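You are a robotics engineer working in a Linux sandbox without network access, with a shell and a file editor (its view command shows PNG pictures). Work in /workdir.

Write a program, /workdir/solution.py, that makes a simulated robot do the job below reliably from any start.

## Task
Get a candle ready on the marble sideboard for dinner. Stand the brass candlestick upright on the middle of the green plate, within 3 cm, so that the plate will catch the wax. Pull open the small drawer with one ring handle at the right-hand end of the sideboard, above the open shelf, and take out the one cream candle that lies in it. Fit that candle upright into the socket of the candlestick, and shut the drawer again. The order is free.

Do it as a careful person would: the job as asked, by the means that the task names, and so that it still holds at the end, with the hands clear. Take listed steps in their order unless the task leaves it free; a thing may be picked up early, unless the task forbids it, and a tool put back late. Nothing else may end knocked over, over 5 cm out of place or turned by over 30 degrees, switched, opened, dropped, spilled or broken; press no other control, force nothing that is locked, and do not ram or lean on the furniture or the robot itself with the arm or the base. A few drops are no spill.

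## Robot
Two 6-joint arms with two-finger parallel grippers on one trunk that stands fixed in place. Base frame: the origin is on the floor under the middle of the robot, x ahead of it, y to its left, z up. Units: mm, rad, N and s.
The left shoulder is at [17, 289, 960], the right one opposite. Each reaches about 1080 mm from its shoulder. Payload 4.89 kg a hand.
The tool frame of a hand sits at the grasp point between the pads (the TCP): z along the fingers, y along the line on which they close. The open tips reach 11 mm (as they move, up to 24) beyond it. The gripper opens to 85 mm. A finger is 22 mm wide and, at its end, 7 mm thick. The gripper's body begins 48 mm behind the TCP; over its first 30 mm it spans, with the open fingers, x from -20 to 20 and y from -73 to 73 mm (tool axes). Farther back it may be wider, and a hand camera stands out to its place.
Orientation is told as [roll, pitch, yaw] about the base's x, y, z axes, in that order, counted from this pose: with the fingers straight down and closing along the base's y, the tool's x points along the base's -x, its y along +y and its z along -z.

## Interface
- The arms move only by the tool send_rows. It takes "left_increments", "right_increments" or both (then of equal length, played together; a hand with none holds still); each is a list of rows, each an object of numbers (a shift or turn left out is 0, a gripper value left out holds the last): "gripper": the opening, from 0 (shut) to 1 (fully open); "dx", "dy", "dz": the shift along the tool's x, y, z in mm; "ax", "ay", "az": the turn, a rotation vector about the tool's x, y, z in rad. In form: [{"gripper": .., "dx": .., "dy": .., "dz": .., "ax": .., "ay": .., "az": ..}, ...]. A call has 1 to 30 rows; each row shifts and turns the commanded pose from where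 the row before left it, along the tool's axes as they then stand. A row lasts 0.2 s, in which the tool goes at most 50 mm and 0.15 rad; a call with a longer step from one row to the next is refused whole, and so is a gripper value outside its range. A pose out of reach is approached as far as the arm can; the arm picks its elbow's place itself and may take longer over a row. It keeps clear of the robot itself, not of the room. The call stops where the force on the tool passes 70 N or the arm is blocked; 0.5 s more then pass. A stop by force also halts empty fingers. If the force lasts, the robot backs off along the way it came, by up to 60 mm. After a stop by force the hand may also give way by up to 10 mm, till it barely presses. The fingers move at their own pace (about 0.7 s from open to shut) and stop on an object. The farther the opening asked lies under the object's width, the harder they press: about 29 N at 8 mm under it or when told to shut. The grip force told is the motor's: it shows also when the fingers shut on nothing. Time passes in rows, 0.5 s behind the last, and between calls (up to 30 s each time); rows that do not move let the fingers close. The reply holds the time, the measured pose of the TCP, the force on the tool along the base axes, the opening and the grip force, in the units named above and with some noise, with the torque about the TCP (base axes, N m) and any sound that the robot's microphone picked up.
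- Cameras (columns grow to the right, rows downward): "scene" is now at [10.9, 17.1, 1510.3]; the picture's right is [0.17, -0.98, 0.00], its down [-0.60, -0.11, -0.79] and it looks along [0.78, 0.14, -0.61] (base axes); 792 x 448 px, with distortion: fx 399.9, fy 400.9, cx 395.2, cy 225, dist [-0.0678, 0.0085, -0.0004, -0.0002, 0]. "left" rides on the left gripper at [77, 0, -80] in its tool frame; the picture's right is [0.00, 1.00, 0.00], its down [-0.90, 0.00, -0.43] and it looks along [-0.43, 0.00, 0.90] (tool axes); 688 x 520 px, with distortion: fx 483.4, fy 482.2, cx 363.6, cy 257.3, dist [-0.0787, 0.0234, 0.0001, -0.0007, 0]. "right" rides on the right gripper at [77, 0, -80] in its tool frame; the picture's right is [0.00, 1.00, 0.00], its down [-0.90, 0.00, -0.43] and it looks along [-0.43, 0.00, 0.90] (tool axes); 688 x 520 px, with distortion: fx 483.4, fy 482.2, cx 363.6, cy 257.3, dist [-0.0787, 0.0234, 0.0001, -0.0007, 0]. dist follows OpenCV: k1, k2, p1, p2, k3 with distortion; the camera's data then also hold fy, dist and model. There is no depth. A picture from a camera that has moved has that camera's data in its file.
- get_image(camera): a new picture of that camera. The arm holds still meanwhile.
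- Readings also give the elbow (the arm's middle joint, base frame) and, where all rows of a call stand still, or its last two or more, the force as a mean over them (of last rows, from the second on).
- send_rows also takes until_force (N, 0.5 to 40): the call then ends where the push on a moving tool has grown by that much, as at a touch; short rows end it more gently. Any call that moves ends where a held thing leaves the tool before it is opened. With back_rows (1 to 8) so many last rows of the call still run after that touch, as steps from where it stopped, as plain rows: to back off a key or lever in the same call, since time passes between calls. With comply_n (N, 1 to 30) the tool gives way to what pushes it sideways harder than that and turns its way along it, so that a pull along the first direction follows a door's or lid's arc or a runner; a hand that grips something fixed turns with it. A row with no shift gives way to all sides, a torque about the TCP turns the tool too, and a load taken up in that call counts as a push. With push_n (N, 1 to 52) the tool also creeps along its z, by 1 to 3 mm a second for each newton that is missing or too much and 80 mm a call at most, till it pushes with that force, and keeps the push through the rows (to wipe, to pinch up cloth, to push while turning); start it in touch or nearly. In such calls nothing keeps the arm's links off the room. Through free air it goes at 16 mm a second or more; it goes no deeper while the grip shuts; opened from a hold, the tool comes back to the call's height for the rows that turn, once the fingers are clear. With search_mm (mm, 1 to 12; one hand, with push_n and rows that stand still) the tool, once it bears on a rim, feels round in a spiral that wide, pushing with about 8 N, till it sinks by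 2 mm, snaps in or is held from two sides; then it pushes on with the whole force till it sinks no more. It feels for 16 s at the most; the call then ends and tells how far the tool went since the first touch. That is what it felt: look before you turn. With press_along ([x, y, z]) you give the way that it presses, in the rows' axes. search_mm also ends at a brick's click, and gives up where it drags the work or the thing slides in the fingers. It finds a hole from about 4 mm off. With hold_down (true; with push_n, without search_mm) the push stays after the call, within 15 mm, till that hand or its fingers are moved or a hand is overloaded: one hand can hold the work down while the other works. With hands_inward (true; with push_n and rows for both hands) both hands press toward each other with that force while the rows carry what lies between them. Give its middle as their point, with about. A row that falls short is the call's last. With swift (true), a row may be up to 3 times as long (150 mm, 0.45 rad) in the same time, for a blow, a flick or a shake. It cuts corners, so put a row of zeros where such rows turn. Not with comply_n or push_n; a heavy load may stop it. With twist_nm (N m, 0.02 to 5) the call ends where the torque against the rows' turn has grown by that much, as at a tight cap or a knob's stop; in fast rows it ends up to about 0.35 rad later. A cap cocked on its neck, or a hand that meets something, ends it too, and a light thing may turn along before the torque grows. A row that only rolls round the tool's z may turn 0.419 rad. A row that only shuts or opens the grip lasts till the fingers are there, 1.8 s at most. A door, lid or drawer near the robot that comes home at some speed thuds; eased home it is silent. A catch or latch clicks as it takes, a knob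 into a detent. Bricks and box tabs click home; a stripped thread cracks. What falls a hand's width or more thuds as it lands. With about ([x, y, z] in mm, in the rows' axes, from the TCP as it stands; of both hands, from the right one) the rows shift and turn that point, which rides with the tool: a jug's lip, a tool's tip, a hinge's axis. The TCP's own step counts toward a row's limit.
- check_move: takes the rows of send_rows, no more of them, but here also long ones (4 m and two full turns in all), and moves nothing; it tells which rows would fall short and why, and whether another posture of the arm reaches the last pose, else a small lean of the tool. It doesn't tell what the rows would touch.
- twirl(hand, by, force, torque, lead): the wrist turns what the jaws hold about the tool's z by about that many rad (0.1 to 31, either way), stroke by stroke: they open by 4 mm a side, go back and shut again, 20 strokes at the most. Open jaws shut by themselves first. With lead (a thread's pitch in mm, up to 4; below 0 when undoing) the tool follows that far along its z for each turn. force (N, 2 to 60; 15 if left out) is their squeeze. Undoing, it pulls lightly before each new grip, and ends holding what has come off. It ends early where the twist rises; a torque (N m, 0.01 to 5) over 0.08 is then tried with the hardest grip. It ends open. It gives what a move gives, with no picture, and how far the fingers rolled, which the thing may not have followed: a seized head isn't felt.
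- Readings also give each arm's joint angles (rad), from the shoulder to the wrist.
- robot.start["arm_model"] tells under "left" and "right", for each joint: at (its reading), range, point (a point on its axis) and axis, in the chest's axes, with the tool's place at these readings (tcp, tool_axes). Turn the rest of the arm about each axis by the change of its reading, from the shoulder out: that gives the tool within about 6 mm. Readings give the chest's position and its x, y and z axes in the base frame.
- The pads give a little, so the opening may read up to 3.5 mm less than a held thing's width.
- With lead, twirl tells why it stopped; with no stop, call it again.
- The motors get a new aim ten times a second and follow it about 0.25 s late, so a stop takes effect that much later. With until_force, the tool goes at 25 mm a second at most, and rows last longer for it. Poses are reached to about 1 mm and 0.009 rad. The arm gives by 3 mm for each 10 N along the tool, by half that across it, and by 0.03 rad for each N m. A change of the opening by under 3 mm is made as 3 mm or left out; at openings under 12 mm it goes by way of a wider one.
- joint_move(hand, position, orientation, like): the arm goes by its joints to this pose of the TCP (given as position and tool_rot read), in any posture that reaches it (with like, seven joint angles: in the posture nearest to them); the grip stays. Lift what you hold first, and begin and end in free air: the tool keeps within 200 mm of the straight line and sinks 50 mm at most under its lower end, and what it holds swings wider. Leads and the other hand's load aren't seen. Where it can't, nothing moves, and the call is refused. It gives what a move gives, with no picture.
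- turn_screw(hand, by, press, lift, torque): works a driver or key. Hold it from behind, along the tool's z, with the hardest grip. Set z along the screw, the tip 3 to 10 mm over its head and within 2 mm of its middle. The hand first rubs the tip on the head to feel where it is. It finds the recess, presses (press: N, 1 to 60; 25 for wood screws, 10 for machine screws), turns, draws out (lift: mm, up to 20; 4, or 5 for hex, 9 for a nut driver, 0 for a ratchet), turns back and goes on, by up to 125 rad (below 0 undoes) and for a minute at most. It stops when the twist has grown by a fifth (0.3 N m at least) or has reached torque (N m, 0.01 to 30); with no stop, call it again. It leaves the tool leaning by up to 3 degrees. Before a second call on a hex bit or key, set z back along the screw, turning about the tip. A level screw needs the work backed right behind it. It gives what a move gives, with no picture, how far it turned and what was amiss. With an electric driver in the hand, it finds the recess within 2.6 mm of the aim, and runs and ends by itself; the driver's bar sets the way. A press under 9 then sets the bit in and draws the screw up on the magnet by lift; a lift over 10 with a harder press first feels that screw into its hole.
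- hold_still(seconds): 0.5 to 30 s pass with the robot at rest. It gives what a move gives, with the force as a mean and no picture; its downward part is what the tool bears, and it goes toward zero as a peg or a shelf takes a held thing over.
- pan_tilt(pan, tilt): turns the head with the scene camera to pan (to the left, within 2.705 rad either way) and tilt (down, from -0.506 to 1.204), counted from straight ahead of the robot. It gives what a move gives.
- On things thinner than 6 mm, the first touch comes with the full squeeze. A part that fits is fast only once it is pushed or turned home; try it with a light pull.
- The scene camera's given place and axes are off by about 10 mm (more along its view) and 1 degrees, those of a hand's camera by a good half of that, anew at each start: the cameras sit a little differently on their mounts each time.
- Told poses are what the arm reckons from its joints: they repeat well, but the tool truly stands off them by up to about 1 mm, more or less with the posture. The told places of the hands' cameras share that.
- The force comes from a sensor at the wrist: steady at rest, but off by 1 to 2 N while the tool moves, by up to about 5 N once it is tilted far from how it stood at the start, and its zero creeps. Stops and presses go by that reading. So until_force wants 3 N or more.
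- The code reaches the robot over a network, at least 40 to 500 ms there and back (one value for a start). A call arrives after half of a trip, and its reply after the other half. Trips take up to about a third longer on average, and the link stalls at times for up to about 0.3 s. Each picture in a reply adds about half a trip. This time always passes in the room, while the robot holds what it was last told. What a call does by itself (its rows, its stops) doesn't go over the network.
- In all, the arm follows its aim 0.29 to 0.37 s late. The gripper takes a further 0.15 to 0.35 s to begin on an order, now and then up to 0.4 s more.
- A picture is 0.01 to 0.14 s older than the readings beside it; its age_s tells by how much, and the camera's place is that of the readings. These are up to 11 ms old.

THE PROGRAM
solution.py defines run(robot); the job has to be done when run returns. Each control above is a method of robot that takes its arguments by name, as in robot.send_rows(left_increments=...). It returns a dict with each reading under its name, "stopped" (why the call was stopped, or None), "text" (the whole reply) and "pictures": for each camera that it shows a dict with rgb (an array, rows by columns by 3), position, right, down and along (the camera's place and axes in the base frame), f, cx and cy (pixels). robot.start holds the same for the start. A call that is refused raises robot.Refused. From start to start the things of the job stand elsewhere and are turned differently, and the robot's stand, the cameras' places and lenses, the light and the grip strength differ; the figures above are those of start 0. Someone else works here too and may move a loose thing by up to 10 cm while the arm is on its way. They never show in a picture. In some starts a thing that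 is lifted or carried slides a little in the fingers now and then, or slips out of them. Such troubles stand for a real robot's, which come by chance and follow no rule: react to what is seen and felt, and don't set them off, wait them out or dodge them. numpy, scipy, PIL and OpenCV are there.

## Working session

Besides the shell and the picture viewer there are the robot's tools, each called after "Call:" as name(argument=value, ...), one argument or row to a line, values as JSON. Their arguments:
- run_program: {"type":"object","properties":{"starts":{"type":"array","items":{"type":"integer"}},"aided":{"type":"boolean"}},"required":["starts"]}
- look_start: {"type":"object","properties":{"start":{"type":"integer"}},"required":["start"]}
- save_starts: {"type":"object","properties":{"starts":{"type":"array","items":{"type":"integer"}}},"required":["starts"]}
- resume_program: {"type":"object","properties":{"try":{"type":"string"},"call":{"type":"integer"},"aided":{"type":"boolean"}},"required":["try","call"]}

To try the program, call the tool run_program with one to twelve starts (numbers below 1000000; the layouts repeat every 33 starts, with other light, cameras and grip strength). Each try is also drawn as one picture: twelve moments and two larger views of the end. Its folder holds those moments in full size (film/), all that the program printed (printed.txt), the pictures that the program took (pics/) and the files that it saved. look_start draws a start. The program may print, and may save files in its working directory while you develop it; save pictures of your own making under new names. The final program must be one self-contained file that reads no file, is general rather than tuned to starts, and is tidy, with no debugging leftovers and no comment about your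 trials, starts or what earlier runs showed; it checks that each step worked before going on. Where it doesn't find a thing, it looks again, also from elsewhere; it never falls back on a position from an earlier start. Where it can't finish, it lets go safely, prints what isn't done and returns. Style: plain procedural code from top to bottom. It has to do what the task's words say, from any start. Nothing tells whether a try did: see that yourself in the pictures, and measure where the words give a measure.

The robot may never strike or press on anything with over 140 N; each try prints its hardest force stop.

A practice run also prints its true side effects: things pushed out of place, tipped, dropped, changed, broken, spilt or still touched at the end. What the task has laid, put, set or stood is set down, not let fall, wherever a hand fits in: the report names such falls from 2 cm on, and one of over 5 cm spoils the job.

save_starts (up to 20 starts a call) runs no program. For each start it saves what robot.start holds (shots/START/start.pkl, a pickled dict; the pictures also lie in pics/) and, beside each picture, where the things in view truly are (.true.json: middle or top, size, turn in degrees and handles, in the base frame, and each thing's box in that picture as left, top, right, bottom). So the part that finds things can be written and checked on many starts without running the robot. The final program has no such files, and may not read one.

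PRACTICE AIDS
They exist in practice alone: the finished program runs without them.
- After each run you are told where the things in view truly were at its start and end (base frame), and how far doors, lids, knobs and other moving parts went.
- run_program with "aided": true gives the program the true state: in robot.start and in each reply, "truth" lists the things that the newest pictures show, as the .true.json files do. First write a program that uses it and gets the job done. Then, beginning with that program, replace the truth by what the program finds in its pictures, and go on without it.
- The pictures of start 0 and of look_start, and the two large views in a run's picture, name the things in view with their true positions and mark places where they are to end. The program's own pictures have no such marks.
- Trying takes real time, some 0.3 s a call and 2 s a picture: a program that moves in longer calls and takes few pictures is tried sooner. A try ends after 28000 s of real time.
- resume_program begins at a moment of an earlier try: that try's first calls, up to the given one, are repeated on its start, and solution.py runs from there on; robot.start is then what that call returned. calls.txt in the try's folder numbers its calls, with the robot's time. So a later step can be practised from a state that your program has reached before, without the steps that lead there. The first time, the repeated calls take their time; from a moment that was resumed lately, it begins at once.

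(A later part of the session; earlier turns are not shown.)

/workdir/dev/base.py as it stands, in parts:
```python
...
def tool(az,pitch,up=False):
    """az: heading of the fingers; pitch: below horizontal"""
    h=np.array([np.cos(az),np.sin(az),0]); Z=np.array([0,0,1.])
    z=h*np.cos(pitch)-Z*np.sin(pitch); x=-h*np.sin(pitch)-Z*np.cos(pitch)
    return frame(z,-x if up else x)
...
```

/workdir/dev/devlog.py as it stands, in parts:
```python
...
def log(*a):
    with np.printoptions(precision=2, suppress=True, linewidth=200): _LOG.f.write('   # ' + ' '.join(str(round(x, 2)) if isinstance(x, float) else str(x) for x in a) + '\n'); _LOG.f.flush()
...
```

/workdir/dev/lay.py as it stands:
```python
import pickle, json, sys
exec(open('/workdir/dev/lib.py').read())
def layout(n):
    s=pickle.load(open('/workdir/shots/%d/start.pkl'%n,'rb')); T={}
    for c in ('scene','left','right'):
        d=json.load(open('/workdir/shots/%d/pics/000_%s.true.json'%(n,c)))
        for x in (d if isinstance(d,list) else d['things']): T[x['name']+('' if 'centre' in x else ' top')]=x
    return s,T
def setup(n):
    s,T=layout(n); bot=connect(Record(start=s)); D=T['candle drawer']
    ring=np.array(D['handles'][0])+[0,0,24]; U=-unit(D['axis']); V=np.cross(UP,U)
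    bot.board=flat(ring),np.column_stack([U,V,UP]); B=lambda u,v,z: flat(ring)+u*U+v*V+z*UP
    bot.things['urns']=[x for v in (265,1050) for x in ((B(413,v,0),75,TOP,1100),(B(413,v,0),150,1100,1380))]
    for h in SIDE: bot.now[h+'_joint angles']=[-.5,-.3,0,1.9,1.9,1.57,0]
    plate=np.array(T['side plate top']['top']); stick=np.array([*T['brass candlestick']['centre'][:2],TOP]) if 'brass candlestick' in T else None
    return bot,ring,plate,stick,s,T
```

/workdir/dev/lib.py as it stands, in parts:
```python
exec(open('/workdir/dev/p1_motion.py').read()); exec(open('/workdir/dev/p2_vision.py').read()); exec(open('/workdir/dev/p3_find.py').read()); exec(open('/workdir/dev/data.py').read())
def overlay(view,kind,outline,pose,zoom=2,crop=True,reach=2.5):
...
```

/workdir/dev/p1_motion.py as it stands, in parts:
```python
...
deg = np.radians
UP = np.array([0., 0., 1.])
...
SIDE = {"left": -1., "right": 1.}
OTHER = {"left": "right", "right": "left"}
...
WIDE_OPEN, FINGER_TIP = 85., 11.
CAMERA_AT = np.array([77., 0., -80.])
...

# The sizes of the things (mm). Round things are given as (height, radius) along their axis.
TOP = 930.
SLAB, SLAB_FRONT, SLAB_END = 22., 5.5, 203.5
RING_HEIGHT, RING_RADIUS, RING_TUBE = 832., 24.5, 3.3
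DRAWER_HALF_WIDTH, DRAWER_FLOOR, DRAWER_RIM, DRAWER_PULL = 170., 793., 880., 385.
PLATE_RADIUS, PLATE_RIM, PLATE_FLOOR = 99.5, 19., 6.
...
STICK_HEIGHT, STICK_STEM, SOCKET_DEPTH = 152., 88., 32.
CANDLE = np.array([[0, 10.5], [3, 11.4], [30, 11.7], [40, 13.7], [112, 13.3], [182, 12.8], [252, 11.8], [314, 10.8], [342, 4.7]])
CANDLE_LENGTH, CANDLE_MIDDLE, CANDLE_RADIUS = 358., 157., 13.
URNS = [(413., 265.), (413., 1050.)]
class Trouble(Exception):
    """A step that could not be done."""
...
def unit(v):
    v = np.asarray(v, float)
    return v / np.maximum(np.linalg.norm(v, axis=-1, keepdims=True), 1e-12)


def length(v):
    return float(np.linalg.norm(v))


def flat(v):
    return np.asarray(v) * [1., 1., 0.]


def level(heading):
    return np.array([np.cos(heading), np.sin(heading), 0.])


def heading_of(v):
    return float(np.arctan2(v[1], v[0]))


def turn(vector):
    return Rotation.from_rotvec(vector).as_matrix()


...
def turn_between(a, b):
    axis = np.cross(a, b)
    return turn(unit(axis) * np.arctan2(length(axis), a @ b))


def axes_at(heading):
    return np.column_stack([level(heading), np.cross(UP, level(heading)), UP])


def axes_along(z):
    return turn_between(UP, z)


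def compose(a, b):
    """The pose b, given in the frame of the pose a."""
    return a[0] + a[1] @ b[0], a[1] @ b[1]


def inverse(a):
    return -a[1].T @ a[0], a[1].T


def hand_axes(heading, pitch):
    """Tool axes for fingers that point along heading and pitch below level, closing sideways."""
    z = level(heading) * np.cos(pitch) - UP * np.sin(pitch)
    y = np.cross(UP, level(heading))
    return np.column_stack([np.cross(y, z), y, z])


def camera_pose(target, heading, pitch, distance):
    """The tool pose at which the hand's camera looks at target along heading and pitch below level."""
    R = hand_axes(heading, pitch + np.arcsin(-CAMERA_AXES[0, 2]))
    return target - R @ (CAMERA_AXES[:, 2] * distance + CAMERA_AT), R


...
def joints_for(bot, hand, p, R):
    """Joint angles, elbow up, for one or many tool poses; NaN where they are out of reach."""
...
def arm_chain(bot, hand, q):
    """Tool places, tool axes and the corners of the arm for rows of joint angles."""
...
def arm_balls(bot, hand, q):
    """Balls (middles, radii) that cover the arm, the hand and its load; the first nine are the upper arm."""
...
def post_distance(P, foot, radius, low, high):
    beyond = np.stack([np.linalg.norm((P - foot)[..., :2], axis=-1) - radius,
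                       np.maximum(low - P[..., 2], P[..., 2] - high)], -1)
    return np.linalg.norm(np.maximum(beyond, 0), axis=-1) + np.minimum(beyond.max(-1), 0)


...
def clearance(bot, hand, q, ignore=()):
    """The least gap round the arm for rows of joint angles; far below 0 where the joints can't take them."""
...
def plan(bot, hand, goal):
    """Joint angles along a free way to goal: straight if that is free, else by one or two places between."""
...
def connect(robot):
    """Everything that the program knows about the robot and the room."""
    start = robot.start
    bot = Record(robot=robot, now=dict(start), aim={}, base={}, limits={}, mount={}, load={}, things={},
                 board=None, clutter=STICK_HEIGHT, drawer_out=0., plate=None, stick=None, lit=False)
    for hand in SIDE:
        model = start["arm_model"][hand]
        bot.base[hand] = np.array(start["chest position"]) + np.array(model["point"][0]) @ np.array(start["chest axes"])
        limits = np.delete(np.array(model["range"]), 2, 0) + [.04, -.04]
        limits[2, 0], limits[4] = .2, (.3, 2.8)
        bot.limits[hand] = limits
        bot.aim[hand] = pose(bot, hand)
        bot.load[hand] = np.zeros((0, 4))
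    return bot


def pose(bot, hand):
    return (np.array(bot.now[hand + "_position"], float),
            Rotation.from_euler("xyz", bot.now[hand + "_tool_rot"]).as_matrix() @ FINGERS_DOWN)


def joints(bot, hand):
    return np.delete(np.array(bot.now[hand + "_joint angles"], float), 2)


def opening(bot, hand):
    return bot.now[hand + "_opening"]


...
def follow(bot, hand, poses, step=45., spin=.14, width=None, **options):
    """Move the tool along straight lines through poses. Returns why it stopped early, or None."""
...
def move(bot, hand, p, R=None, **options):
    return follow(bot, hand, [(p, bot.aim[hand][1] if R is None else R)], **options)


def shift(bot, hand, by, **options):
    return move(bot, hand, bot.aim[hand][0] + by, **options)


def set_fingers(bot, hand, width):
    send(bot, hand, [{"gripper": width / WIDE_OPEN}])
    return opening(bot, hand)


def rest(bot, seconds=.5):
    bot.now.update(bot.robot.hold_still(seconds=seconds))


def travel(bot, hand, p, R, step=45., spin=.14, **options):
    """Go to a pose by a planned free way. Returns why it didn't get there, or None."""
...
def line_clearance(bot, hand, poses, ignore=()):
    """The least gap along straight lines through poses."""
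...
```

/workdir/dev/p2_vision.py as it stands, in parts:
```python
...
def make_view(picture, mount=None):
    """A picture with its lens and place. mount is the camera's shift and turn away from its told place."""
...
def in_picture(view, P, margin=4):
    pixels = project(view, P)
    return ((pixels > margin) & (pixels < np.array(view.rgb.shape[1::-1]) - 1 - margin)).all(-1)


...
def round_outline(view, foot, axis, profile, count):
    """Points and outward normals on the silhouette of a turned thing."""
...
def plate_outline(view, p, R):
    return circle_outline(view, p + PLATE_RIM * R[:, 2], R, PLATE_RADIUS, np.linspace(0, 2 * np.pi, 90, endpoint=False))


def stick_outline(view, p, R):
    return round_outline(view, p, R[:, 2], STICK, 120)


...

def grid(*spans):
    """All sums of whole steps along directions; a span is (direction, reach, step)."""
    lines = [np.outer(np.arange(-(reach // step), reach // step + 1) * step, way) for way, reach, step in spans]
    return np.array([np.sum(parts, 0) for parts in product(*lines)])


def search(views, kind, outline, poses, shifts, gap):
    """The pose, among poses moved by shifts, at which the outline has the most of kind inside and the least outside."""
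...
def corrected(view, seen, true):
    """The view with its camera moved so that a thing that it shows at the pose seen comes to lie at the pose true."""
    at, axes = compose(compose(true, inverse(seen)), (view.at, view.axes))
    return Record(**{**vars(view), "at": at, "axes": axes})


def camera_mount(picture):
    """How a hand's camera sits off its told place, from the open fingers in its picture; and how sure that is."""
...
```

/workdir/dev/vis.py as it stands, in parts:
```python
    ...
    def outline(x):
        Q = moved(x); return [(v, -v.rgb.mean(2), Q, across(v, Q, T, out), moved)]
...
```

```bash
cd /workdir/dev; cat > t10.py <<'E'
exec(open('lay.py').read())
PARK=np.array([-.5,-.6,2.05,1.45,1.57,0])
out=[]
for n in range(33):
    bot0,ring,plate,stick,s,T=setup(n); bot=connect(Record(start=s)); row=[n]
    for h in ('right','left'):
        path=plan(bot,h,PARK); bot.board,bot.things=bot0.board,bot0.things
        row.append(round(float(clearance(bot,h,path).min()))); bot.board,bot.things=None,{}
        bot.now[h+'_joint angles']=np.insert(PARK,2,0)
    out.append(row)
print(out); print(bot.limits['left']); print(arm_chain(bot,'left',PARK)[:2]); print([k for k in s if k not in('pictures','arm_model','text')])
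E
python3 t10.py; grep -h "SEARCH\|^off\|^end" ../runs/009_*/printed.txt | cut -c1-200; grep -h "until_force': 4" ../runs/009_start7/log.txt | cut -c1-420 | tail -1
```

```text
[[0, 56, 56], [1, 56, 56], [2, 56, 56], [3, 56, 56], [4, 56, 56], [5, 56, 56], [6, 56, 56], [7, 56, 56], [8, 56, 56], [9, 56, 56], [10, 56, 56], [11, 56, 56], [12, 56, 56], [13, 55, 56], [14, 56, 56], [15, 56, 47], [16, 56, 43], [17, 56, 56], [18, 56, 54], [19, 56, 56], [20, 56, 56], [21, 56, 47], [22, 56, 56], [23, 56, 49], [24, 55, 56], [25, 56, 54], [26, 56, 56], [27, 56, 54], [28, 56, 56], [29, 56, 56], [30, 55, 56], [31, 55, 50], [32, 56, 56]]
[[-2.93  2.93]
 [-1.62  1.91]
 [ 0.2   2.82]
 [-1.11  4.72]
 [ 0.3   2.8 ]
 [-3.01  3.01]]
(array([[ 343.19,  421.48, 1115.9 ]]), array([[[-0.88, -0.48,  0.  ],
        [-0.48,  0.88, -0.  ],
        [-0.  , -0.  , -1.  ]]]))
['stopped', 't', 'left_position', 'left_tool_rot', 'left_ft_force', 'left_moment', 'left_opening', 'left_grip_force', 'left_joint angles', 'left_elbow', 'right_position', 'right_tool_rot', 'right_ft_force', 'right_moment', 'right_opening', 'right_grip_force', 'right_joint angles', 'right_elbow', 'chest position', 'chest axes', 'head pan, tilt']
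off 1.5 down 15.299999999999955 ('spare candle', [852.0, 71.0, 1266.0], 137.0, 1, [1088.0, 1444.0])
SEARCH 15.700000000000045 ('spare candle', [852.0, 64.0, 1266.0], 137.0, 0, [1088.0, 1444.0])
end ('spare candle', [859.0, 290.0, 953.0], -175.0, 94, [924.0, 983.0]) ('brass candlestick', [854.0, 71.0, 1012.0], -82.0, 0, [936.0, 1088.0])
off 1.5 down 13.94831893331866 ('spare candle', [748.0, 632.0, 1266.0], 122.0, 3, [1087.0, 1445.0])
SEARCH 14.54831893331857 ('spare candle', [752.0, 628.0, 1266.0], 123.0, 3, [1088.0, 1445.0])
end ('spare candle', [863.0, 802.0, 954.0], 145.0, 95, [921.0, 987.0]) ('brass candlestick', [746.0, 630.0, 1012.0], -42.0, 0, [936.0, 1088.0])
off 4 down 14.279689783217009 ('spare candle', [688.0, 583.0, 1266.0], 120.0, 1, [1088.0, 1444.0])
SEARCH 46.479689783217054 ('spare candle', [689.0, 580.0, 1234.0], 120.0, 1, [1056.0, 1412.0])
end ('spare candle', [688.0, 579.0, 1234.0], 120.0, 0, [1056.0, 1412.0]) ('brass candlestick', [688.0, 580.0, 1012.0], -150.0, 0, [936.0, 1088.0])
off 4 down 14.400000000000091 ('spare candle', [917.0, -101.0, 1266.0], 126.0, 1, [1088.0, 1445.0])
SEARCH 14.800000000000182 ('spare candle', [913.0, -107.0, 1266.0], 126.0, 1, [1088.0, 1445.0])
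end ('spare candle', [917.0, -106.0, 1266.0], 126.0, 0, [1088.0, 1444.0]) ('brass candlestick', [914.0, -95.0, 1012.0], 180.0, 0, [936.0, 1088.0])
off 4 down 11.5 ('spare candle', [896.0, -151.0, 1266.0], 123.0, 1, [1088.0, 1445.0])
SEARCH 13.200000000000045 ('spare candle', [898.0, -156.0, 1266.0], 125.0, 2, [1088.0, 1444.0])
end ('spare candle', [1103.0, -220.0, 954.0], 64.0, 94, [922.0, 986.0]) ('brass candlestick', [898.0, -155.0, 1012.0], 104.0, 0, [936.0, 1088.0])
off 1.5 down 11.999999999999773 ('spare candle', [841.0, -90.0, 1266.0], 128.0, 2, [1088.0, 1445.0])
SEARCH 13.399999999999864 ('spare candle', [846.0, -92.0, 1266.0], 130.0, 3, [1087.0, 1444.0])
end ('spare candle', [899.0, 89.0, 1004.0], 165.0, 111, [927.0, 1081.0]) ('brass candlestick', [843.0, -92.0, 1012.0], -5.0, 0, [936.0, 1088.0])
67 job>shift>move t130 r [830.4, -105.1, 1245.9] F[-1.1, -1.5, -0.8] M[0.14, -0.15, -0.03] op23.5/32.7 {'until_force': 4} stopped in row 9 (right hand): the force on the tool changed by as much as was asked; the commanded pose now lies on the row's line, as far along as the tool got
```

```bash
cd /workdir/dev; python3 - <<'E'
import re
s=open('p1_motion.py').read()
s=s.replace("""    bot = Record(robot=robot, now=dict(start), aim={}, base={}, limits={}, mount={}, load={}, things={},
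                 board=None, clutter=STICK_HEIGHT, drawer_out=0., plate=None, stick=None, lit=False)""",
"""    bot = Record(robot=robot, now=dict(start), aim={}, base={}, limits={}, mount={}, mount_quality={}, load={}, way_back={},
                 things={}, board=None, clutter=STICK_HEIGHT, drawer_out=0., plate=None, stick=None, candle_fitted=False)""")
s=s.replace("""        bot.load[hand] = np.zeros((0, 4))
    return bot""","""        bot.load[hand] = NO_LOAD
        bot.mount_quality[hand] = .6
    return bot""")
s=s.replace("""
# The sizes of the things""","""NO_LOAD = np.zeros((0, 4))
PARKED = np.array([-.5, -.6, 2.05, 1.45, 1.57, 0.])

# The sizes of the things""")
s+='''

def park(bot, hand):
    """Fold the arm back, out of the way and out of the head's view."""
    places, axes, _ = arm_chain(bot, hand, PARKED)
    if length(pose(bot, hand)[0] - places[0]) > 10:
        stopped = travel(bot, hand, places[0], axes[0], width=WIDE_OPEN)
        if stopped:
            raise Trouble(f"the {hand} arm could not draw back: {stopped}")


def steer(bot, hand, point, goal):
    """Bring a point that rides with the tool exactly to goal."""
    for _ in range(8):
        rest(bot)
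        p, R = pose(bot, hand)
        miss = goal - p - R @ point
        if length(flat(miss)) < .2 and abs(miss[2]) < .8 or shift(bot, hand, miss, step=10):
            return
'''
open('p1_motion.py','w').write(s)
s=open('p2_vision.py').read()
s=s.replace('''def grid(*spans):''','''def butt_outline(view, p, R):
    return round_outline(view, p, R[:, 2], CANDLE[:5], 120)


def grid(*spans):''')
open('p2_vision.py','w').write(s)
E
cat > p3_find.py <<'E'


# ---------------------------------------------------------------- looking

def look(bot, camera):
    """A new view. A hand's camera is set true by its fingers when they are wide open."""
    rest(bot)
    picture = bot.robot.get_image(camera=camera)["pictures"][camera]
    if camera in SIDE and opening(bot, camera) > WIDE_OPEN - 1 and bot.mount_quality[camera] < .9:
        mount, quality = camera_mount(picture)
        if quality > bot.mount_quality[camera]:
            bot.mount[camera], bot.mount_quality[camera] = mount, quality
    return make_view(picture, bot.mount.get(camera))


def view_poses(bot, hand, target, pitches, distances, ahead=None):
    """Free tool poses from which the hand's camera sees target, the better ones first, each with its line of sight."""
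    ahead = heading_of(target - bot.base[hand]) if ahead is None else ahead
    choices = sorted(product(range(-100, 101, 10), enumerate(pitches), enumerate(distances)),
                     key=lambda c: abs(c[0]) / 30 + .6 * c[1][0] + c[2][0])
    places, axes = map(np.array, zip(*[camera_pose(target, ahead + deg(a), deg(pitch), distance)
                                       for a, (_, pitch), (_, distance) in choices]))
    sights = target - places - axes @ CAMERA_AT
    rays = target - sights[:, None] * np.linspace(.25, 1, 16)[:, None]
    balls, radii = arm_balls(bot, OTHER[hand], joints(bot, OTHER[hand]))
    open_sight = (np.linalg.norm(rays[:, :, None] - balls[0], axis=-1) - radii).min((1, 2)) > 15
    for urn in bot.things["urns"]:
        open_sight &= post_distance(rays, *urn).min(1) > 0
    usable = open_sight & (clearance(bot, hand, joints_for(bot, hand, places, axes)) > 35)
    return list(zip(places[usable], axes[usable], sights[usable]))


def views_of(bot, hand, target, pitches=(50, 35, 65, 20), distances=(350, 430, 520, 620), ahead=None):
    """Up to three views of target by a hand's camera, each from another side; the arm goes there as they are asked for."""
    tried = []
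    for p, R, sight in view_poses(bot, hand, target, pitches, distances, ahead):
        if len(tried) < 3 and all(unit(sight) @ other < np.cos(deg(18)) for other in tried):
            tried.append(unit(sight))
            if not travel(bot, hand, p, R, width=WIDE_OPEN):
                yield look(bot, hand)


def head_views(bot):
    """Views by the head's camera: as it stands, then turned to either side."""
    yield look(bot, "scene")
    pan = bot.robot.start["head pan, tilt"][0]
    for by, tilt in ((.3, .55), (-.3, .55), (0, .45), (.7, .6), (-.7, .6), (0, .65)):
        bot.now.update(bot.robot.pan_tilt(pan=pan + by, tilt=tilt))
        yield look(bot, "scene")


# ---------------------------------------------------------------- finding the things

def on_board(bot, inward, leftward, height=TOP):
    """A place given from the ring of the shut drawer: into the sideboard, along it to the left, and above the floor."""
    return bot.board[0] + bot.board[1] @ [inward, leftward, height]


def note_board(bot, p, R):
    bot.board = flat(p), axes_at(heading_of(R[:, 0]))
    bot.things["urns"] = [(on_board(bot, *urn), *size) for urn in URNS for size in ((75, TOP, 1100), (150, 1100, 1380))]


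def note_stick(bot, foot):
    bot.stick = foot
    bot.things["stick"] = [(foot, 55, TOP, foot[2] + 25), (foot, 28, TOP, foot[2] + STICK_HEIGHT)]
    if bot.candle_fitted:
        bot.things["stick"].append((foot, 22, TOP, foot[2] + STICK_HEIGHT - SOCKET_DEPTH + CANDLE_LENGTH))


def see_sideboard(bot, view):
    """Find the right front corner of the marble anywhere in the view."""
    ahead = heading_of(view.axes[:, 2])
    poses = [(flat(view.at) + 750 * level(ahead), axes_at(ahead + deg(a))) for a in range(-60, 61, 4)]
    rough = search([view], pale, slab_outline, poses, grid((level(ahead), 450, 25), (level(ahead + np.pi / 2), 800, 25)), 25)
    seen, quality = fit([view], pale, slab_outline, rough, (30, 30, 0, 1, 1, 4), (16, 8, 4, 2.5))
    if quality > .8:
        note_board(bot, *seen)
    return quality > .8


def see_corner(bot, view):
    """Correct the sideboard's place by a hand's view of the marble's corner with the drawer's ring under it."""
    p, R = bot.board
    poses = [(p, R @ axes_at(deg(a))) for a in range(-4, 5, 2)]
    rough = search([view], pale, slab_outline, poses, grid((R[:, 0], 72, 8), (R[:, 1], 72, 8)), 8)
    seen, quality = fit([view], pale, slab_outline, rough, (15, 15, 0, 0, 0, 3), (12, 6, 3, 2.5))
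    ring = see_ring(view, seen) if quality > .5 else None
    if ring is not None:
        note_board(bot, ring, seen[1])
    return ring is not None


def see_ring(view, board):
    """The middle of the drawer's ring, if it hangs near the place where it does when the drawer is shut."""
    p, R = board
    rough = search([view], bright, ring_outline, [(p + RING_HEIGHT * UP, R)], grid((R[:, 0], 24, 3), (R[:, 1], 24, 2), (UP, 6, 3)), 2.5)
    (p, _), quality = fit([view], bright, ring_outline, rough, (6, 6, 2, 0, 0, 0), (5, 3, 2.5))
    return p if quality > .55 else None


def places_on_top(bot, view):
    """Places 70 mm apart on the marble that the view shows, and finer steps round them."""
    places = [on_board(bot, u, v) for u, v in product(range(20, 450, 70), range(-170, 1000, 70))
              if min(length(np.subtract(urn, (u, v))) for urn in URNS) > 100]
    poses = [(p, np.eye(3)) for p in places if length(flat(p - view.at)) > 70
             and in_picture(view, p + np.outer((0, 70), UP), -60).any()]
    return poses, grid(*[(way, 35, 5) for way in bot.board[1].T[:2]])


def see_plate(bot, view):
    """Find the plate on the marble."""
    poses, shifts = places_on_top(bot, view)
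    if not poses:
        return False
    rough = search([view], green, plate_outline, poses, shifts, 8)
    (p, _), quality = fit([view], green, plate_outline, rough, (10, 10, 2, 0, 0, 0))
    found = quality * in_picture(view, plate_outline(view, p, np.eye(3))[0]).mean() > .45
    if found:
        bot.plate = flat(p) + (TOP + PLATE_FLOOR) * UP
        bot.things["plate"] = [(bot.plate, PLATE_RADIUS, TOP, TOP + PLATE_RIM)]
    return found


def fit_stick(view, foot, leans=(0,)):
    """The pose of the candlestick near foot as the view shows it, or None. leans are the tilts to try, in degrees."""
    poses = [(foot + STICK_HEIGHT / 2 * (UP - R[:, 2]), R) for lean in leans
             for R in [turn(level(a) * deg(lean)) for a in deg(range(0, 360, 45 if lean else 360))]]
    X, Y, _ = np.eye(3)
    rough = search([view], brass, stick_outline, poses, grid((X, 16, 2), (Y, 16, 2), (UP, 4 + max(leans), 2)), 2)
    lean = 3 if max(leans) else .4
    seen, quality = fit([view], brass, stick_outline, rough, (5, 5, 3, lean, lean, 0))
    return seen if quality > .55 and in_picture(view, stick_outline(view, *seen)[0]).mean() > .35 else None


def see_stick(bot, view):
    """Find the candlestick standing on the marble, on the plate or, leaning, on the plate's rim."""
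    poses, shifts = places_on_top(bot, view)
    if not poses:
        return False
    p = search([view], brass, stick_outline, poses, shifts, 4)[0]
    from_plate = np.inf if bot.plate is None else length(flat(p - bot.plate))
    floor = TOP + PLATE_FLOOR * (from_plate < 50)
    seen = fit_stick(view, flat(p) + floor * UP)
    if seen is None and from_plate < 170:
        seen = fit_stick(view, flat(p) + (TOP + 14) * UP, (4, 8, 12))
        floor = seen and seen[0][2]
    if seen is not None:
        note_stick(bot, flat(seen[0] + STICK_STEM * seen[1][:, 2]) + floor * UP)
    return seen is not None


def find(bot, see, place, hands):
    """Look closely for a thing last seen at place; failing that, from the head and along the whole top.

    Returns the hand that saw it, which stays where it is."""
    for target in [place, None] + [on_board(bot, 180, v) for v in (50, 350, 650)]:
        if target is None:
            if not any(see(bot, view) for view in head_views(bot)):
                continue
            target = bot.plate if see is see_plate else bot.stick
        for hand in hands:
            if any(see(bot, view) for view in views_of(bot, hand, target + 40 * UP)):
                return hand
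            park(bot, hand)
    raise Trouble("the plate is not to be seen" if see is see_plate else "the candlestick is not to be seen standing")


def see_lying_candle(view, middle, R, reach):
    """The pose of the candle lying within reach of middle along the axes R, whichever way it points, or None."""
    poses = [(middle - CANDLE_LENGTH / 2 * level(a), axes_along(level(a))) for a in deg(range(0, 180, 3))]
    p, axes = search([view], pale, candle_outline, poses, grid((R[:, 0], reach[0], 12), (R[:, 1], reach[1], 8)), 8)
    middle, best = p + CANDLE_LENGTH / 2 * axes[:, 2], (None, .6)
    for way in (axes[:, 2], -axes[:, 2]):
        ways = [axes_at(deg(a)) @ way for a in range(-3, 4)]
        poses = [(middle - CANDLE_LENGTH / 2 * w, axes_along(w)) for w in ways]
        rough = search([view], pale, candle_outline, poses, grid((way, 90, 3), (np.cross(UP, way), 8, 2)), 1.5)
        best = max(best, fit([view], pale, candle_outline, rough, (2, 2, 2, .7, .7, 0)), key=lambda found: found[1])
    return best[0]


def see_held_candle(views, tool, held):
    """The pose of the candle in a hand at the pose tool. It may have slid and swivelled since it sat there at held."""
    p, R = compose(tool, held)
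    grip = p + (tool[0] - p) @ R[:, 2] * R[:, 2]
    poses = [(grip + Q @ (p - grip), Q @ R) for Q in [turn(tool[1][:, 1] * deg(a)) for a in range(-12, 13)]]
    shifts = grid((R[:, 2], 36, 3), (tool[1][:, 1], 6, 2), (np.cross(R[:, 2], tool[1][:, 1]), 4, 2))
    rough = search(views, pale, butt_outline, poses, shifts, 2)
    seen, quality = fit(views, pale, butt_outline, rough, (3, 3, 3, 1.5, 1.5, 0), (6, 3, 2.5, 2.5))
    return seen if quality > .5 else None
E
cat > p4_task.py <<'E'


# ---------------------------------------------------------------- looking round

def by_nearness(bot, place):
    return sorted(SIDE, key=lambda hand: length(place - bot.base[hand]))


def survey(bot):
    """Find the sideboard, the plate and the candlestick: from the head first, then more exactly by a hand."""
    for hand in ("right", "left"):
        park(bot, hand)
    for view in head_views(bot):
        if bot.board is not None or see_sideboard(bot, view):
            if all([bot.plate is not None or see_plate(bot, view), bot.stick is not None or see_stick(bot, view)]):
                bot.clutter = 0.
                break
    if bot.board is None:
        raise Trouble("the sideboard is not to be seen")
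    corner, ahead = on_board(bot, 0, -30, 880), heading_of(bot.board[1][:, 0])
    for hand in by_nearness(bot, corner):
        seen = any(see_corner(bot, view) for view in views_of(bot, hand, corner, (40, 50, 30), (430, 370, 500), ahead))
        park(bot, hand)
        if seen:
            break
    else:
        raise Trouble("the drawer is not to be seen")
    for see, place in ((see_plate, bot.plate), (see_stick, bot.stick)):
        if place is None:
            park(bot, find(bot, see, on_board(bot, 180, 300), list(SIDE)))
    bot.clutter = 0.


# ---------------------------------------------------------------- the candlestick

def stick_grip(bot, hand, foot):
    """A tool pose on the stem of the candlestick at foot that the arm can come to and lift from, or None."""
    p = foot + STICK_STEM * UP
    for a in (0, 10, -10, 20, -20, 35, -35, 50, -50):
        R = hand_axes(heading_of(foot - bot.base[hand]) - SIDE[hand] * .13 + deg(a), deg(22))
        if line_clearance(bot, hand, [(p - 130 * R[:, 2], R), (p, R), (p + 45 * UP, R)], ("stick", "plate")) > 5:
            return p, R
    return None


def next_carry(bot):
    """The hand that carries the candlestick and where to: the plate or, if it can't reach, where the other hand can."""
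    takers = [hand for hand in by_nearness(bot, bot.stick) if stick_grip(bot, hand, bot.stick)]
    for hand in takers:
        if stick_grip(bot, hand, bot.plate):
            return hand, bot.plate
    places = [on_board(bot, u, v) for u, v in product(range(80, 300, 30), range(-100, 700, 30))]
    for place in sorted(places, key=lambda p: length(p - bot.base["left"]) + length(p - bot.base["right"])):
        if takers and length(place - bot.plate) > 190 and all(stick_grip(bot, hand, place) for hand in SIDE):
            return takers[0], place
    raise Trouble("the candlestick can't be brought to the plate")


def back_away(bot, hand):
    """Open the fingers and draw them off an upright thing."""
    set_fingers(bot, hand, WIDE_OPEN)
    bot.load[hand] = NO_LOAD
    bot.way_back.pop(hand, None)
    p, R = bot.aim[hand]
    follow(bot, hand, [(p - 55 * unit(flat(R[:, 2])), R), (p - 130 * R[:, 2], R)], step=25)


def take_stick(bot, hand):
    """Close the hand on the stem, looking at each stage whether it still stands where it did."""
    foot = bot.stick
    p, R = stick_grip(bot, hand, foot)
    if travel(bot, hand, p - 130 * R[:, 2], R, width=WIDE_OPEN):
        return False
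    for back, options in ((60, {}), (0, {"until_force": 6})):
        if not see_stick(bot, look(bot, hand)) or length(bot.stick - foot) > 25 or move(
                bot, hand, bot.stick + STICK_STEM * UP - back * R[:, 2], step=20, **options):
            move(bot, hand, p - 130 * R[:, 2])
            return False
    rest(bot)
    if 15 < set_fingers(bot, hand, 0) < 36:
        bot.way_back[hand] = []
        return True
    back_away(bot, hand)
    return False


def carry_stick(bot, hand, goal):
    """Carry the candlestick low to goal and set it down; over the plate the other hand's camera gives the aim."""
    lift, onto_plate = 42 * UP, goal is bot.plate
    stopped = shift(bot, hand, lift, step=10)
    for _ in range(3):
        grip = stick_grip(bot, hand, goal)
        if stopped or grip is None:
            break
        stopped = move(bot, hand, grip[0] + lift, grip[1], step=25, spin=.07)
        note_stick(bot, pose(bot, hand)[0] - STICK_STEM * UP)
        if stopped or not onto_plate or not any(see_plate(bot, view) for view in views_of(bot, OTHER[hand], goal + 30 * UP)):
            break
        goal, expected = bot.plate, goal
        if length(goal - expected) < 15:
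            stopped = move(bot, hand, goal + STICK_STEM * UP + lift, step=10)
            break
        park(bot, OTHER[hand])
    if opening(bot, hand) > 15:
        rest(bot)
        shift(bot, hand, (TOP + STICK_STEM - 12 - bot.aim[hand][0][2]) * UP, step=4, until_force=4)
        rest(bot)
    note_stick(bot, flat(pose(bot, hand)[0]) + goal[2] * UP)
    back_away(bot, hand)


def stand_stick(bot, tolerance=8.):
    """Bring the candlestick onto the middle of the plate, until a close look shows it there."""
    for attempt in range(9):
        eye = find(bot, see_plate, bot.plate, by_nearness(bot, bot.plate))
        if not see_stick(bot, look(bot, eye)):
            park(bot, eye)
            find(bot, see_stick, bot.stick, by_nearness(bot, bot.stick))
        for hand in SIDE:
            park(bot, hand)
        if length(flat(bot.stick - bot.plate)) < min(tolerance + 2 * attempt, 24):
            return
        hand, goal = next_carry(bot)
        if take_stick(bot, hand):
            carry_stick(bot, hand, goal)
        park(bot, hand)
    raise Trouble("the candlestick would not come to stand on the middle of the plate")


# ---------------------------------------------------------------- the drawer

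def drawer_axes(bot, out):
    """The hand gets steeper as the drawer comes out, so that the wrist keeps clear of the trunk."""
    return hand_axes(heading_of(bot.board[1][:, 0]), deg(np.interp(out, [0, DRAWER_PULL], [30, 75])))


def push_pose(bot, out, above=0.):
    """The shut fingertips on the drawer's front, beside the ring."""
    R = drawer_axes(bot, out)
    return on_board(bot, -out, 70, 835 + above) - 24 * R[:, 2], R


def pull_pose(bot, out):
    """The fingers on the sides of the ring, swung up toward the robot."""
    R = drawer_axes(bot, out)
    return on_board(bot, -25 - out, 0, RING_HEIGHT + 17.5) - 14 * R[:, 2], R


def drawer_hand(bot, pose_at):
    for hand in by_nearness(bot, bot.board[0]):
        if line_clearance(bot, hand, [pose_at(bot, out) for out in range(40, 411, 37)], ("drawer",)) > 0:
            return hand
    raise Trouble("the drawer is out of reach")


def look_at_ring(bot, hand):
    """Bring the open hand before the shut drawer. Returns the middle of the ring, or None."""
    U, R = bot.board[1][:, 0], drawer_axes(bot, 0)
    for back, above in ((70, 30), (110, 60)):
        if not travel(bot, hand, on_board(bot, 0, 0, RING_HEIGHT + above) - back * U, R, width=WIDE_OPEN):
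            ring = see_ring(look(bot, hand), bot.board)
            if ring is not None:
                return ring
    return None


def open_drawer(bot):
    """Take the ring by its sides, swing it up and pull; if it is lost on the way, shut the drawer and begin anew."""
    hand = drawer_hand(bot, pull_pose)
    for _ in range(4):
        ring = look_at_ring(bot, hand)
        if ring is None:
            break
        note_board(bot, ring, bot.board[1])
        U, R = bot.board[1][:, 0], drawer_axes(bot, 0)
        grip = on_board(bot, -13, 0, RING_HEIGHT + 6)
        follow(bot, hand, [(grip - 17 * U - 3 * UP, R), (grip, R)], step=15, width=75)
        if not 50 < set_fingers(bot, hand, 40) < 62:
            move(bot, hand, grip - 60 * U + 25 * UP, width=WIDE_OPEN, step=15)
            continue
        swing = [(grip + 25 * (UP * (1 - np.cos(a)) - U * np.sin(a)), R) for a in deg([15, 30, 45, 60, 75])]
        bot.drawer_out = DRAWER_PULL
        stopped = follow(bot, hand, swing, step=10) or follow(
            bot, hand, [pull_pose(bot, out) for out in np.linspace(0, DRAWER_PULL, 29)[1:]])
        pulled = not stopped and opening(bot, hand) > 50
        set_fingers(bot, hand, 75)
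        shift(bot, hand, 160 * UP if pulled else 200 * UP - 60 * bot.aim[hand][1][:, 2])
        if pulled:
            return park(bot, hand)
        shut_drawer(bot)
    raise Trouble("the drawer could not be pulled open by its ring")


def shut_drawer(bot):
    """Ease the drawer home with the fingertips, until its ring hangs where it did."""
    hand, U = drawer_hand(bot, push_pose), bot.board[1][:, 0]
    for _ in range(3):
        out = bot.drawer_out + 25
        if travel(bot, hand, *push_pose(bot, out, 120), width=0) or move(bot, hand, *push_pose(bot, out), step=8, until_force=8):
            shift(bot, hand, 100 * UP)
            bot.drawer_out = min(bot.drawer_out + 15, 400.)
            continue
        if not follow(bot, hand, [push_pose(bot, t) for t in np.linspace(out, 20, 27)], until_force=25):
            move(bot, hand, *push_pose(bot, -30), step=2, until_force=10)
        p, R = pose(bot, hand)
        bot.drawer_out = max(0., SLAB_FRONT - (p + 24 * R[:, 2] - bot.board[0]) @ U)
        shift(bot, hand, 30 * UP - 60 * U, step=20)
        if bot.drawer_out < 5:
            ring = look_at_ring(bot, hand)
            if ring is not None and (ring - bot.board[0]) @ U > -4:
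                bot.drawer_out = 0.
                return park(bot, hand)
            bot.drawer_out = DRAWER_PULL
    raise Trouble("the drawer would not shut")


# ---------------------------------------------------------------- the candle

def socket_axes(bot, hand):
    """Tool axes in which the hand can lower the candle into the socket and draw back, or None."""
    p = bot.stick + (STICK_HEIGHT + CANDLE_MIDDLE) * UP
    for a in (30, 40, 20, 50, 60, -40, -50, -30, -60, -20, 70, -70):
        heading = heading_of(bot.stick - bot.base[hand]) + SIDE[hand] * deg(a)
        R, flatter, steeper = (hand_axes(heading, deg(pitch)) @ np.diag([-1., -1., 1.]) for pitch in (15, 9, 21))
        way = [(p + 70 * UP, R), (p, flatter), (p, steeper), (p - 35 * UP, R), (p - 35 * UP - 130 * R[:, 2], R)]
        if line_clearance(bot, hand, way, ("stick",)) > 15:
            return R
    return None


def candle_grip(candle):
    """The tool pose on the middle of the lying candle, with the hand's camera toward the wick."""
    butt, axis = candle[0], candle[1][:, 2]
    across = unit(np.cross(UP, axis))
    R = hand_axes(heading_of(-axis), deg(75) + np.arcsin(axis[2]))
    return butt + CANDLE_MIDDLE * axis + 16 * np.cross(axis, across), R


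def way_out(bot, candle, p, R):
    """Tool poses that lift the candle clear; in the drawer its wick end is raised and it is drawn from under the marble."""
    butt, axis = candle[0], candle[1][:, 2]
    way = [(p + 12 * UP, R)]
    if butt[2] < TOP:
        Q = turn(unit(np.cross(axis, UP)) * max(0., deg(16) - np.arcsin(axis[2])))
        raised = butt + 12 * UP + Q @ (p - butt) + 15 * axis
        way += [(raised, Q @ R), (raised + 110 * Q @ axis, Q @ R)]
    return way + [(way[-1][0] + 130 * UP, way[-1][1])]


def find_candle(bot):
    """The pose of the candle, lying in the open drawer or else on the marble."""
    R = bot.board[1]
    in_drawer = on_board(bot, 270 - bot.drawer_out, 0, DRAWER_FLOOR + CANDLE_RADIUS)
    on_top = flat(bot.stick) + (TOP + CANDLE_RADIUS) * UP
    for middle, reach in ((in_drawer, (96, 152)), (on_top, (300, 400))):
        for hand in by_nearness(bot, middle):
            for view in views_of(bot, hand, middle, (60, 50, 70), (480, 420, 560), heading_of(R[:, 0])):
                candle = see_lying_candle(view, middle, R, reach)
                if candle is not None:
                    return candle
            park(bot, hand)
    raise Trouble("the candle is not to be seen")


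def candle_hand(bot, candle):
    p, R = candle_grip(candle)
    for hand in by_nearness(bot, p):
        if pose(bot, OTHER[hand]) is not None:
            park(bot, OTHER[hand])
        way = [(p + 95 * UP, R), (p + 25 * UP, R)] + way_out(bot, candle, p, R)[2:]
        if socket_axes(bot, hand) is not None and line_clearance(bot, hand, way, ("drawer", "plate")) > 0:
            return hand
    raise Trouble("the candle can't be brought to the candlestick")


def take_candle(bot, hand, candle):
    """Grip the lying candle and lift it clear. Returns its pose in the hand, or None."""
    p, R = candle_grip(candle)
    if travel(bot, hand, p + 95 * UP + 20 * candle[1][:, 2], R, width=50):
        return None
    seen, quality = fit([look(bot, hand)], pale, candle_outline, candle, (2, 2, 2, .7, .7, 0), (12, 6, 3, 2.5))
    if quality < .55:
        return None
    p, R = candle_grip(seen)
    move(bot, hand, p + 15 * UP, R, step=20)
    rest(bot)
    if move(bot, hand, p - 14 * UP, step=3, until_force=4):
        rest(bot)
        shift(bot, hand, 4.5 * UP)
    if pose(bot, hand)[0][2] < p[2] + 6 and 18 < set_fingers(bot, hand, 0) < 30:
        held = compose(inverse(pose(bot, hand)), seen)
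        way = way_out(bot, seen, *bot.aim[hand])
        if not (follow(bot, hand, way[:-1], step=12, spin=.05) or move(bot, hand, *way[-1], step=25)) and opening(bot, hand) > 18:
            bot.load[hand] = np.array([[*(held[0] + s * held[1][:, 2]), 18] for s in np.linspace(0, CANDLE_LENGTH, 13)])
            bot.way_back[hand] = way[::-1]
            return held
        if opening(bot, hand) > 18:
            bot.way_back[hand] = way[:1]
            let_go(bot)
            return None
    set_fingers(bot, hand, 50)
    shift(bot, hand, 110 * UP)
    return None


def socket_views(bot, eye):
    """Two views of the socket from sides well apart, both set so that they show it at the same place."""
    rim = bot.stick + STICK_HEIGHT * UP
    poses = view_poses(bot, eye, rim + 30 * UP, (10, 20, 35), (250, 300, 360, 430, 500, 570))
    blur = np.array([length(sight) * (1 + abs(unit(sight)[2])) for _, _, sight in poses])
    for i, (_, _, sight) in enumerate(poses):
        behind = rim + np.outer(np.linspace(0, 600, 25), unit(sight))
        blur[i] *= 1 + .6 * (post_distance(behind, *bot.things["urns"][0]).min() < 25)
    ways, views = np.array([unit(flat(sight)) for _, _, sight in poses]).reshape(-1, 3), []
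    left, used = list(range(len(poses))), []
    while left and len(views) < 2:
        worth = (np.abs(np.cross(ways[:, None], ways)[..., 2]) + .02) / np.hypot(blur[:, None], blur)
        if used:
            i = max(left, key=lambda i: worth[used[0], i])
        else:
            pair = np.unravel_index(worth[np.ix_(left, left)].argmax(), (len(left), len(left)))
            i = min((left[k] for k in pair), key=lambda i: length(poses[i][0] - pose(bot, eye)[0]))
        view = None if travel(bot, eye, *poses[i][:2], width=WIDE_OPEN) else look(bot, eye)
        seen = view and fit_stick(view, bot.stick)
        if seen:
            top = seen[0] + STICK_HEIGHT * seen[1][:, 2]
            if not views:
                note_stick(bot, flat(top) + bot.stick[2] * UP)
            views.append(corrected(view, (top, np.eye(3)), (bot.stick + STICK_HEIGHT * UP, np.eye(3))))
            used.append(i)
            left.remove(i)
        else:
            left = [k for k in left if unit(poses[k][2]) @ unit(poses[i][2]) < np.cos(deg(15))]
    return views


def hold_over_socket(bot, hand, held, gap):
    """Turn the held candle upright and bring its butt gap above the socket's rim."""
    R = turn_between(pose(bot, hand)[1] @ held[1][:, 2], UP) @ bot.aim[hand][1]
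    butt = bot.stick + (STICK_HEIGHT + gap) * UP
    if not move(bot, hand, butt - R @ held[0], R, step=10, spin=.04):
        steer(bot, hand, held[0], butt)


def lower_into_socket(bot, hand, held, doubtful):
    """Lower the candle gently; where it meets the rim, try a little to either side along doubtful. True once it is home."""
    rim = bot.stick + STICK_HEIGHT * UP
    for nudge in (0, 1, -1, 2, -2):
        steer(bot, hand, held[0], rim + 2.5 * UP + nudge * doubtful)
        touched = shift(bot, hand, -(SOCKET_DEPTH + 14) * UP, step=2, until_force=4)
        rest(bot)
        depth = rim[2] - compose(pose(bot, hand), held)[0][2]
        if 5 < depth and touched and opening(bot, hand) > 18:
            touched = shift(bot, hand, -(SOCKET_DEPTH + 8 - depth) * UP, step=2, until_force=10)
            rest(bot)
            depth = rim[2] - compose(pose(bot, hand), held)[0][2]
        log('nudge', nudge, 'depth', depth, touched and touched[:20])
        if opening(bot, hand) < 18:
            return False
        if touched and depth > SOCKET_DEPTH - 8:
            return True
        shift(bot, hand, (depth + 3) * UP, step=5)
        if depth > 5 or depth < -4:
            break
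    shift(bot, hand, 10 * UP, step=5)
    return False


def insert_candle(bot, hand, held):
    """Carry the candle over the socket, line it up by the other hand's camera and lower it in. False if it is lost."""
    eye = OTHER[hand]
    for attempt in range(8):
        if attempt == 0 or not views:
            R = socket_axes(bot, hand)
            if R is None or travel(bot, hand, bot.stick + (STICK_HEIGHT + 45) * UP - R @ held[0], R, step=30, spin=.1):
                if opening(bot, hand) > 18:
                    raise Trouble("the candle can't be brought over the socket")
        if opening(bot, hand) < 18:
            return False
        views = socket_views(bot, eye)
        if not views:
            find(bot, see_stick, bot.stick, [eye])
            park(bot, eye)
            continue
        seen = see_held_candle(views, pose(bot, hand), held)
        if seen is None:
            shift(bot, hand, 10 * UP, step=5)
            continue
        held = compose(inverse(pose(bot, hand)), seen)
        log('candle over socket', seen[0] - bot.stick - STICK_HEIGHT * UP, np.degrees(seen[1][:2, 2]), 'held', held[0], held[1][:, 2])
        if length(seen[0] - bot.stick - (STICK_HEIGHT + 8) * UP) > 8 or seen[1][2, 2] < np.cos(deg(1.5)):
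            hold_over_socket(bot, hand, held, 8)
            continue
        hold_over_socket(bot, hand, held, 4)
        if lower_into_socket(bot, hand, held, unit(sum(unit(flat(bot.stick - view.at)) for view in views))):
            return True
    raise Trouble("the candle would not go into the socket")


def candle_stands(bot, view):
    """Whether the view shows the candle upright and at its full depth in the socket."""
    stick = fit_stick(view, bot.stick)
    if stick is None:
        return False
    home = compose(stick, ((STICK_HEIGHT - SOCKET_DEPTH) * UP, np.eye(3)))
    seen, quality = fit([view], pale, lambda *where: round_outline(where[0], where[1], where[2][:, 2], CANDLE[2:], 120),
                        home, (1, 1, 2, 1.5, 1.5, 0))
    return quality > .5 and length(seen[0] - home[0]) < 6 and seen[1][2, 2] > np.cos(deg(5))


def fit_candle(bot):
    """Fetch the candle and fit it; if it slips from the fingers, find it and take it again."""
    for _ in range(6):
        candle = find_candle(bot)
        hand = candle_hand(bot, candle)
        held = take_candle(bot, hand, candle)
        if held is not None and insert_candle(bot, hand, held):
            bot.candle_fitted = True
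        if bot.load[hand] is not NO_LOAD:
            back_away(bot, hand)
            note_stick(bot, bot.stick)
            park(bot, hand)
            target = bot.stick + (STICK_HEIGHT + 30) * UP
            bot.candle_fitted = any(candle_stands(bot, view)
                                    for view in views_of(bot, OTHER[hand], target, (10, 20, 35), (360, 430, 500, 570)))
            note_stick(bot, bot.stick)
            park(bot, OTHER[hand])
            if bot.candle_fitted:
                return
    raise Trouble("the candle could not be taken and fitted")


# ---------------------------------------------------------------- the job

def let_go(bot):
    """Set down whatever a hand holds, where it came from or under it, and lift the open hand off it."""
    for hand, way in list(bot.way_back.items()):
        if way:
            travel(bot, hand, *way[0], step=30, spin=.1) or follow(bot, hand, way, step=12, spin=.05, until_force=8)
        shift(bot, hand, -60 * UP, step=4, until_force=4)
        if way:
            set_fingers(bot, hand, 50)
            shift(bot, hand, 130 * UP)
        back_away(bot, hand)


def run(robot):
    bot = connect(robot)
    steps = [("find the things", survey),
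             ("stand the candlestick on the plate", stand_stick),
             ("open the drawer", open_drawer),
             ("fit the candle", fit_candle),
             ("shut the drawer", shut_drawer),
             ("check that the candlestick is on the middle of the plate", lambda bot: stand_stick(bot, 20.))]
    for i, (_, step) in enumerate(steps):
        try:
            step(bot)
        except (Trouble, robot.Refused) as trouble:
            let_go(bot)
            print(f"Stopped, as {trouble}. Not done: {'; '.join(name for name, _ in steps[i:])}.")
            return
    print("The candle stands ready on the plate and the drawer is shut.")
E
cat >> devlog.py <<'E'
_fit = fit
def fit(views, kind, outline, pose, *a, **k):
    r = _fit(views, kind, outline, pose, *a, **k); nm = outline.__name__.replace('_outline', ''); T = _LOG.truth; e = ''
    p, R = r[0]
    key = {'stick': 'brass candlestick', 'plate': 'side plate', 'candle': 'spare candle', 'butt': 'spare candle'}.get(nm)
    if key in T: e = p + R[:, 2] * {'stick': 76, 'plate': 10}.get(nm, 178) - T[key]['centre']
    log('fit', nm, round(r[1], 2), p, 'err', e)
    return r
E
cat > build.sh <<'E'
cd /workdir/dev; cat p1_motion.py p2_vision.py p3_find.py p4_task.py devlog.py > ../solution.py; python3 -m pyflakes ../solution.py 2>/dev/null; python3 -c "import ast;ast.parse(open('/workdir/solution.py').read())"
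E
sh build.sh
```

```text
(no output)
```

Call:
run_program(
  starts=[0,21],
  aided=true,
)

```text
start 0: the program ran to its end; ended at 322 s after 171 calls; force stops 0; side effects: none; picture: runs/010_start0/film.png
truly, at the start (base frame, mm): candle drawer middle [934.0, -195.0, 818.0], slid to 0.0 (shut 0.0, open 400.0); brass candlestick middle [998.0, 324.0, 1006.0], turned 37.0 degrees; side plate top [845.0, 98.0, 936.0], turned -1.0 degrees
truly, at the end (base frame, mm): candle drawer middle [934.0, -195.0, 818.0], slid to -0.0 (shut 0.0, open 400.0); brass candlestick middle [848.0, 96.0, 1012.0], turned 23.0 degrees; side plate top [845.0, 98.0, 936.0], turned -1.0 degrees; spare candle middle [847.0, 97.0, 1234.0], turned 138.0 degrees; candlestick socket top [848.0, 96.0, 1056.0], turned 23.0 degrees
truly, parts that move: candle drawer slides from 0 (shut) to 400 (open) mm: 0 at the start, 0 to 383.9 on the way, -0 at the end; candle drawer ring turns from 0 (shut) to 120 (open) degrees: 0 at the start, 0 to 76.5 on the way, 1.6 at the end; silver drawer ring turns from 0 (shut) to 120 (open) degrees: 0 at the start, 0 to 0 on the way, 0 at the end; silver drawer slides from 0 (shut) to 400 (open) mm: 0 at the start, 0 to 0 on the way, 0 at the end; drawer key turns from 0 (shut) to 90 (open) degrees: -0 at the start, -0 to -0 on the way, -0 at the end
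The candle stands ready on the plate and the drawer is shut.

start 21: the program ran to its end; ended at 333 s after 169 calls; force stops 0; side effects: none; picture: runs/010_start21/film.png
truly, at the start (base frame, mm): candle drawer middle [833.0, 487.0, 818.0], slid to 0.0 (shut 0.0, open 400.0); brass candlestick middle [468.0, 703.0, 1006.0], turned -109.0 degrees; side plate top [687.0, 580.0, 936.0], turned 55.0 degrees; candlestick socket top [468.0, 703.0, 1050.0], turned -109.0 degrees
truly, at the end (base frame, mm): candle drawer middle [833.0, 487.0, 818.0], slid to -0.0 (shut 0.0, open 400.0); brass candlestick middle [690.0, 580.0, 1012.0], turned -149.0 degrees; side plate top [687.0, 580.0, 936.0], turned 55.0 degrees; spare candle middle [690.0, 579.0, 1234.0], turned 59.0 degrees; candlestick socket top [690.0, 580.0, 1056.0], turned -149.0 degrees; silver drawer ring middle [344.0, 649.0, 832.0], turned to 0.0 degrees (shut 0.0, open 120.0); side plate middle [687.0, 580.0, 940.0], turned 55.0 degrees; candle drawer ring middle [669.0, 323.0, 833.0], turned to 1.8 degrees (shut 0.0, open 120.0)
truly, parts that move: candle drawer slides from 0 (shut) to 400 (open) mm: 0 at the start, 0 to 383.7 on the way, -0 at the end; silver drawer ring turns from 0 (shut) to 120 (open) degrees: 0 at the start, 0 to 0 on the way, 0 at the end; candle drawer ring turns from 0 (shut) to 120 (open) degrees: 0 at the start, 0 to 74.7 on the way, 1.8 at the end; drawer key turns from 0 (shut) to 90 (open) degrees: -0 at the start, -0 to -0 on the way, -0 at the end; silver drawer slides from 0 (shut) to 400 (open) mm: 0 at the start, 0 to 0 on the way, 0 at the end
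The candle stands ready on the plate and the drawer is shut.
```

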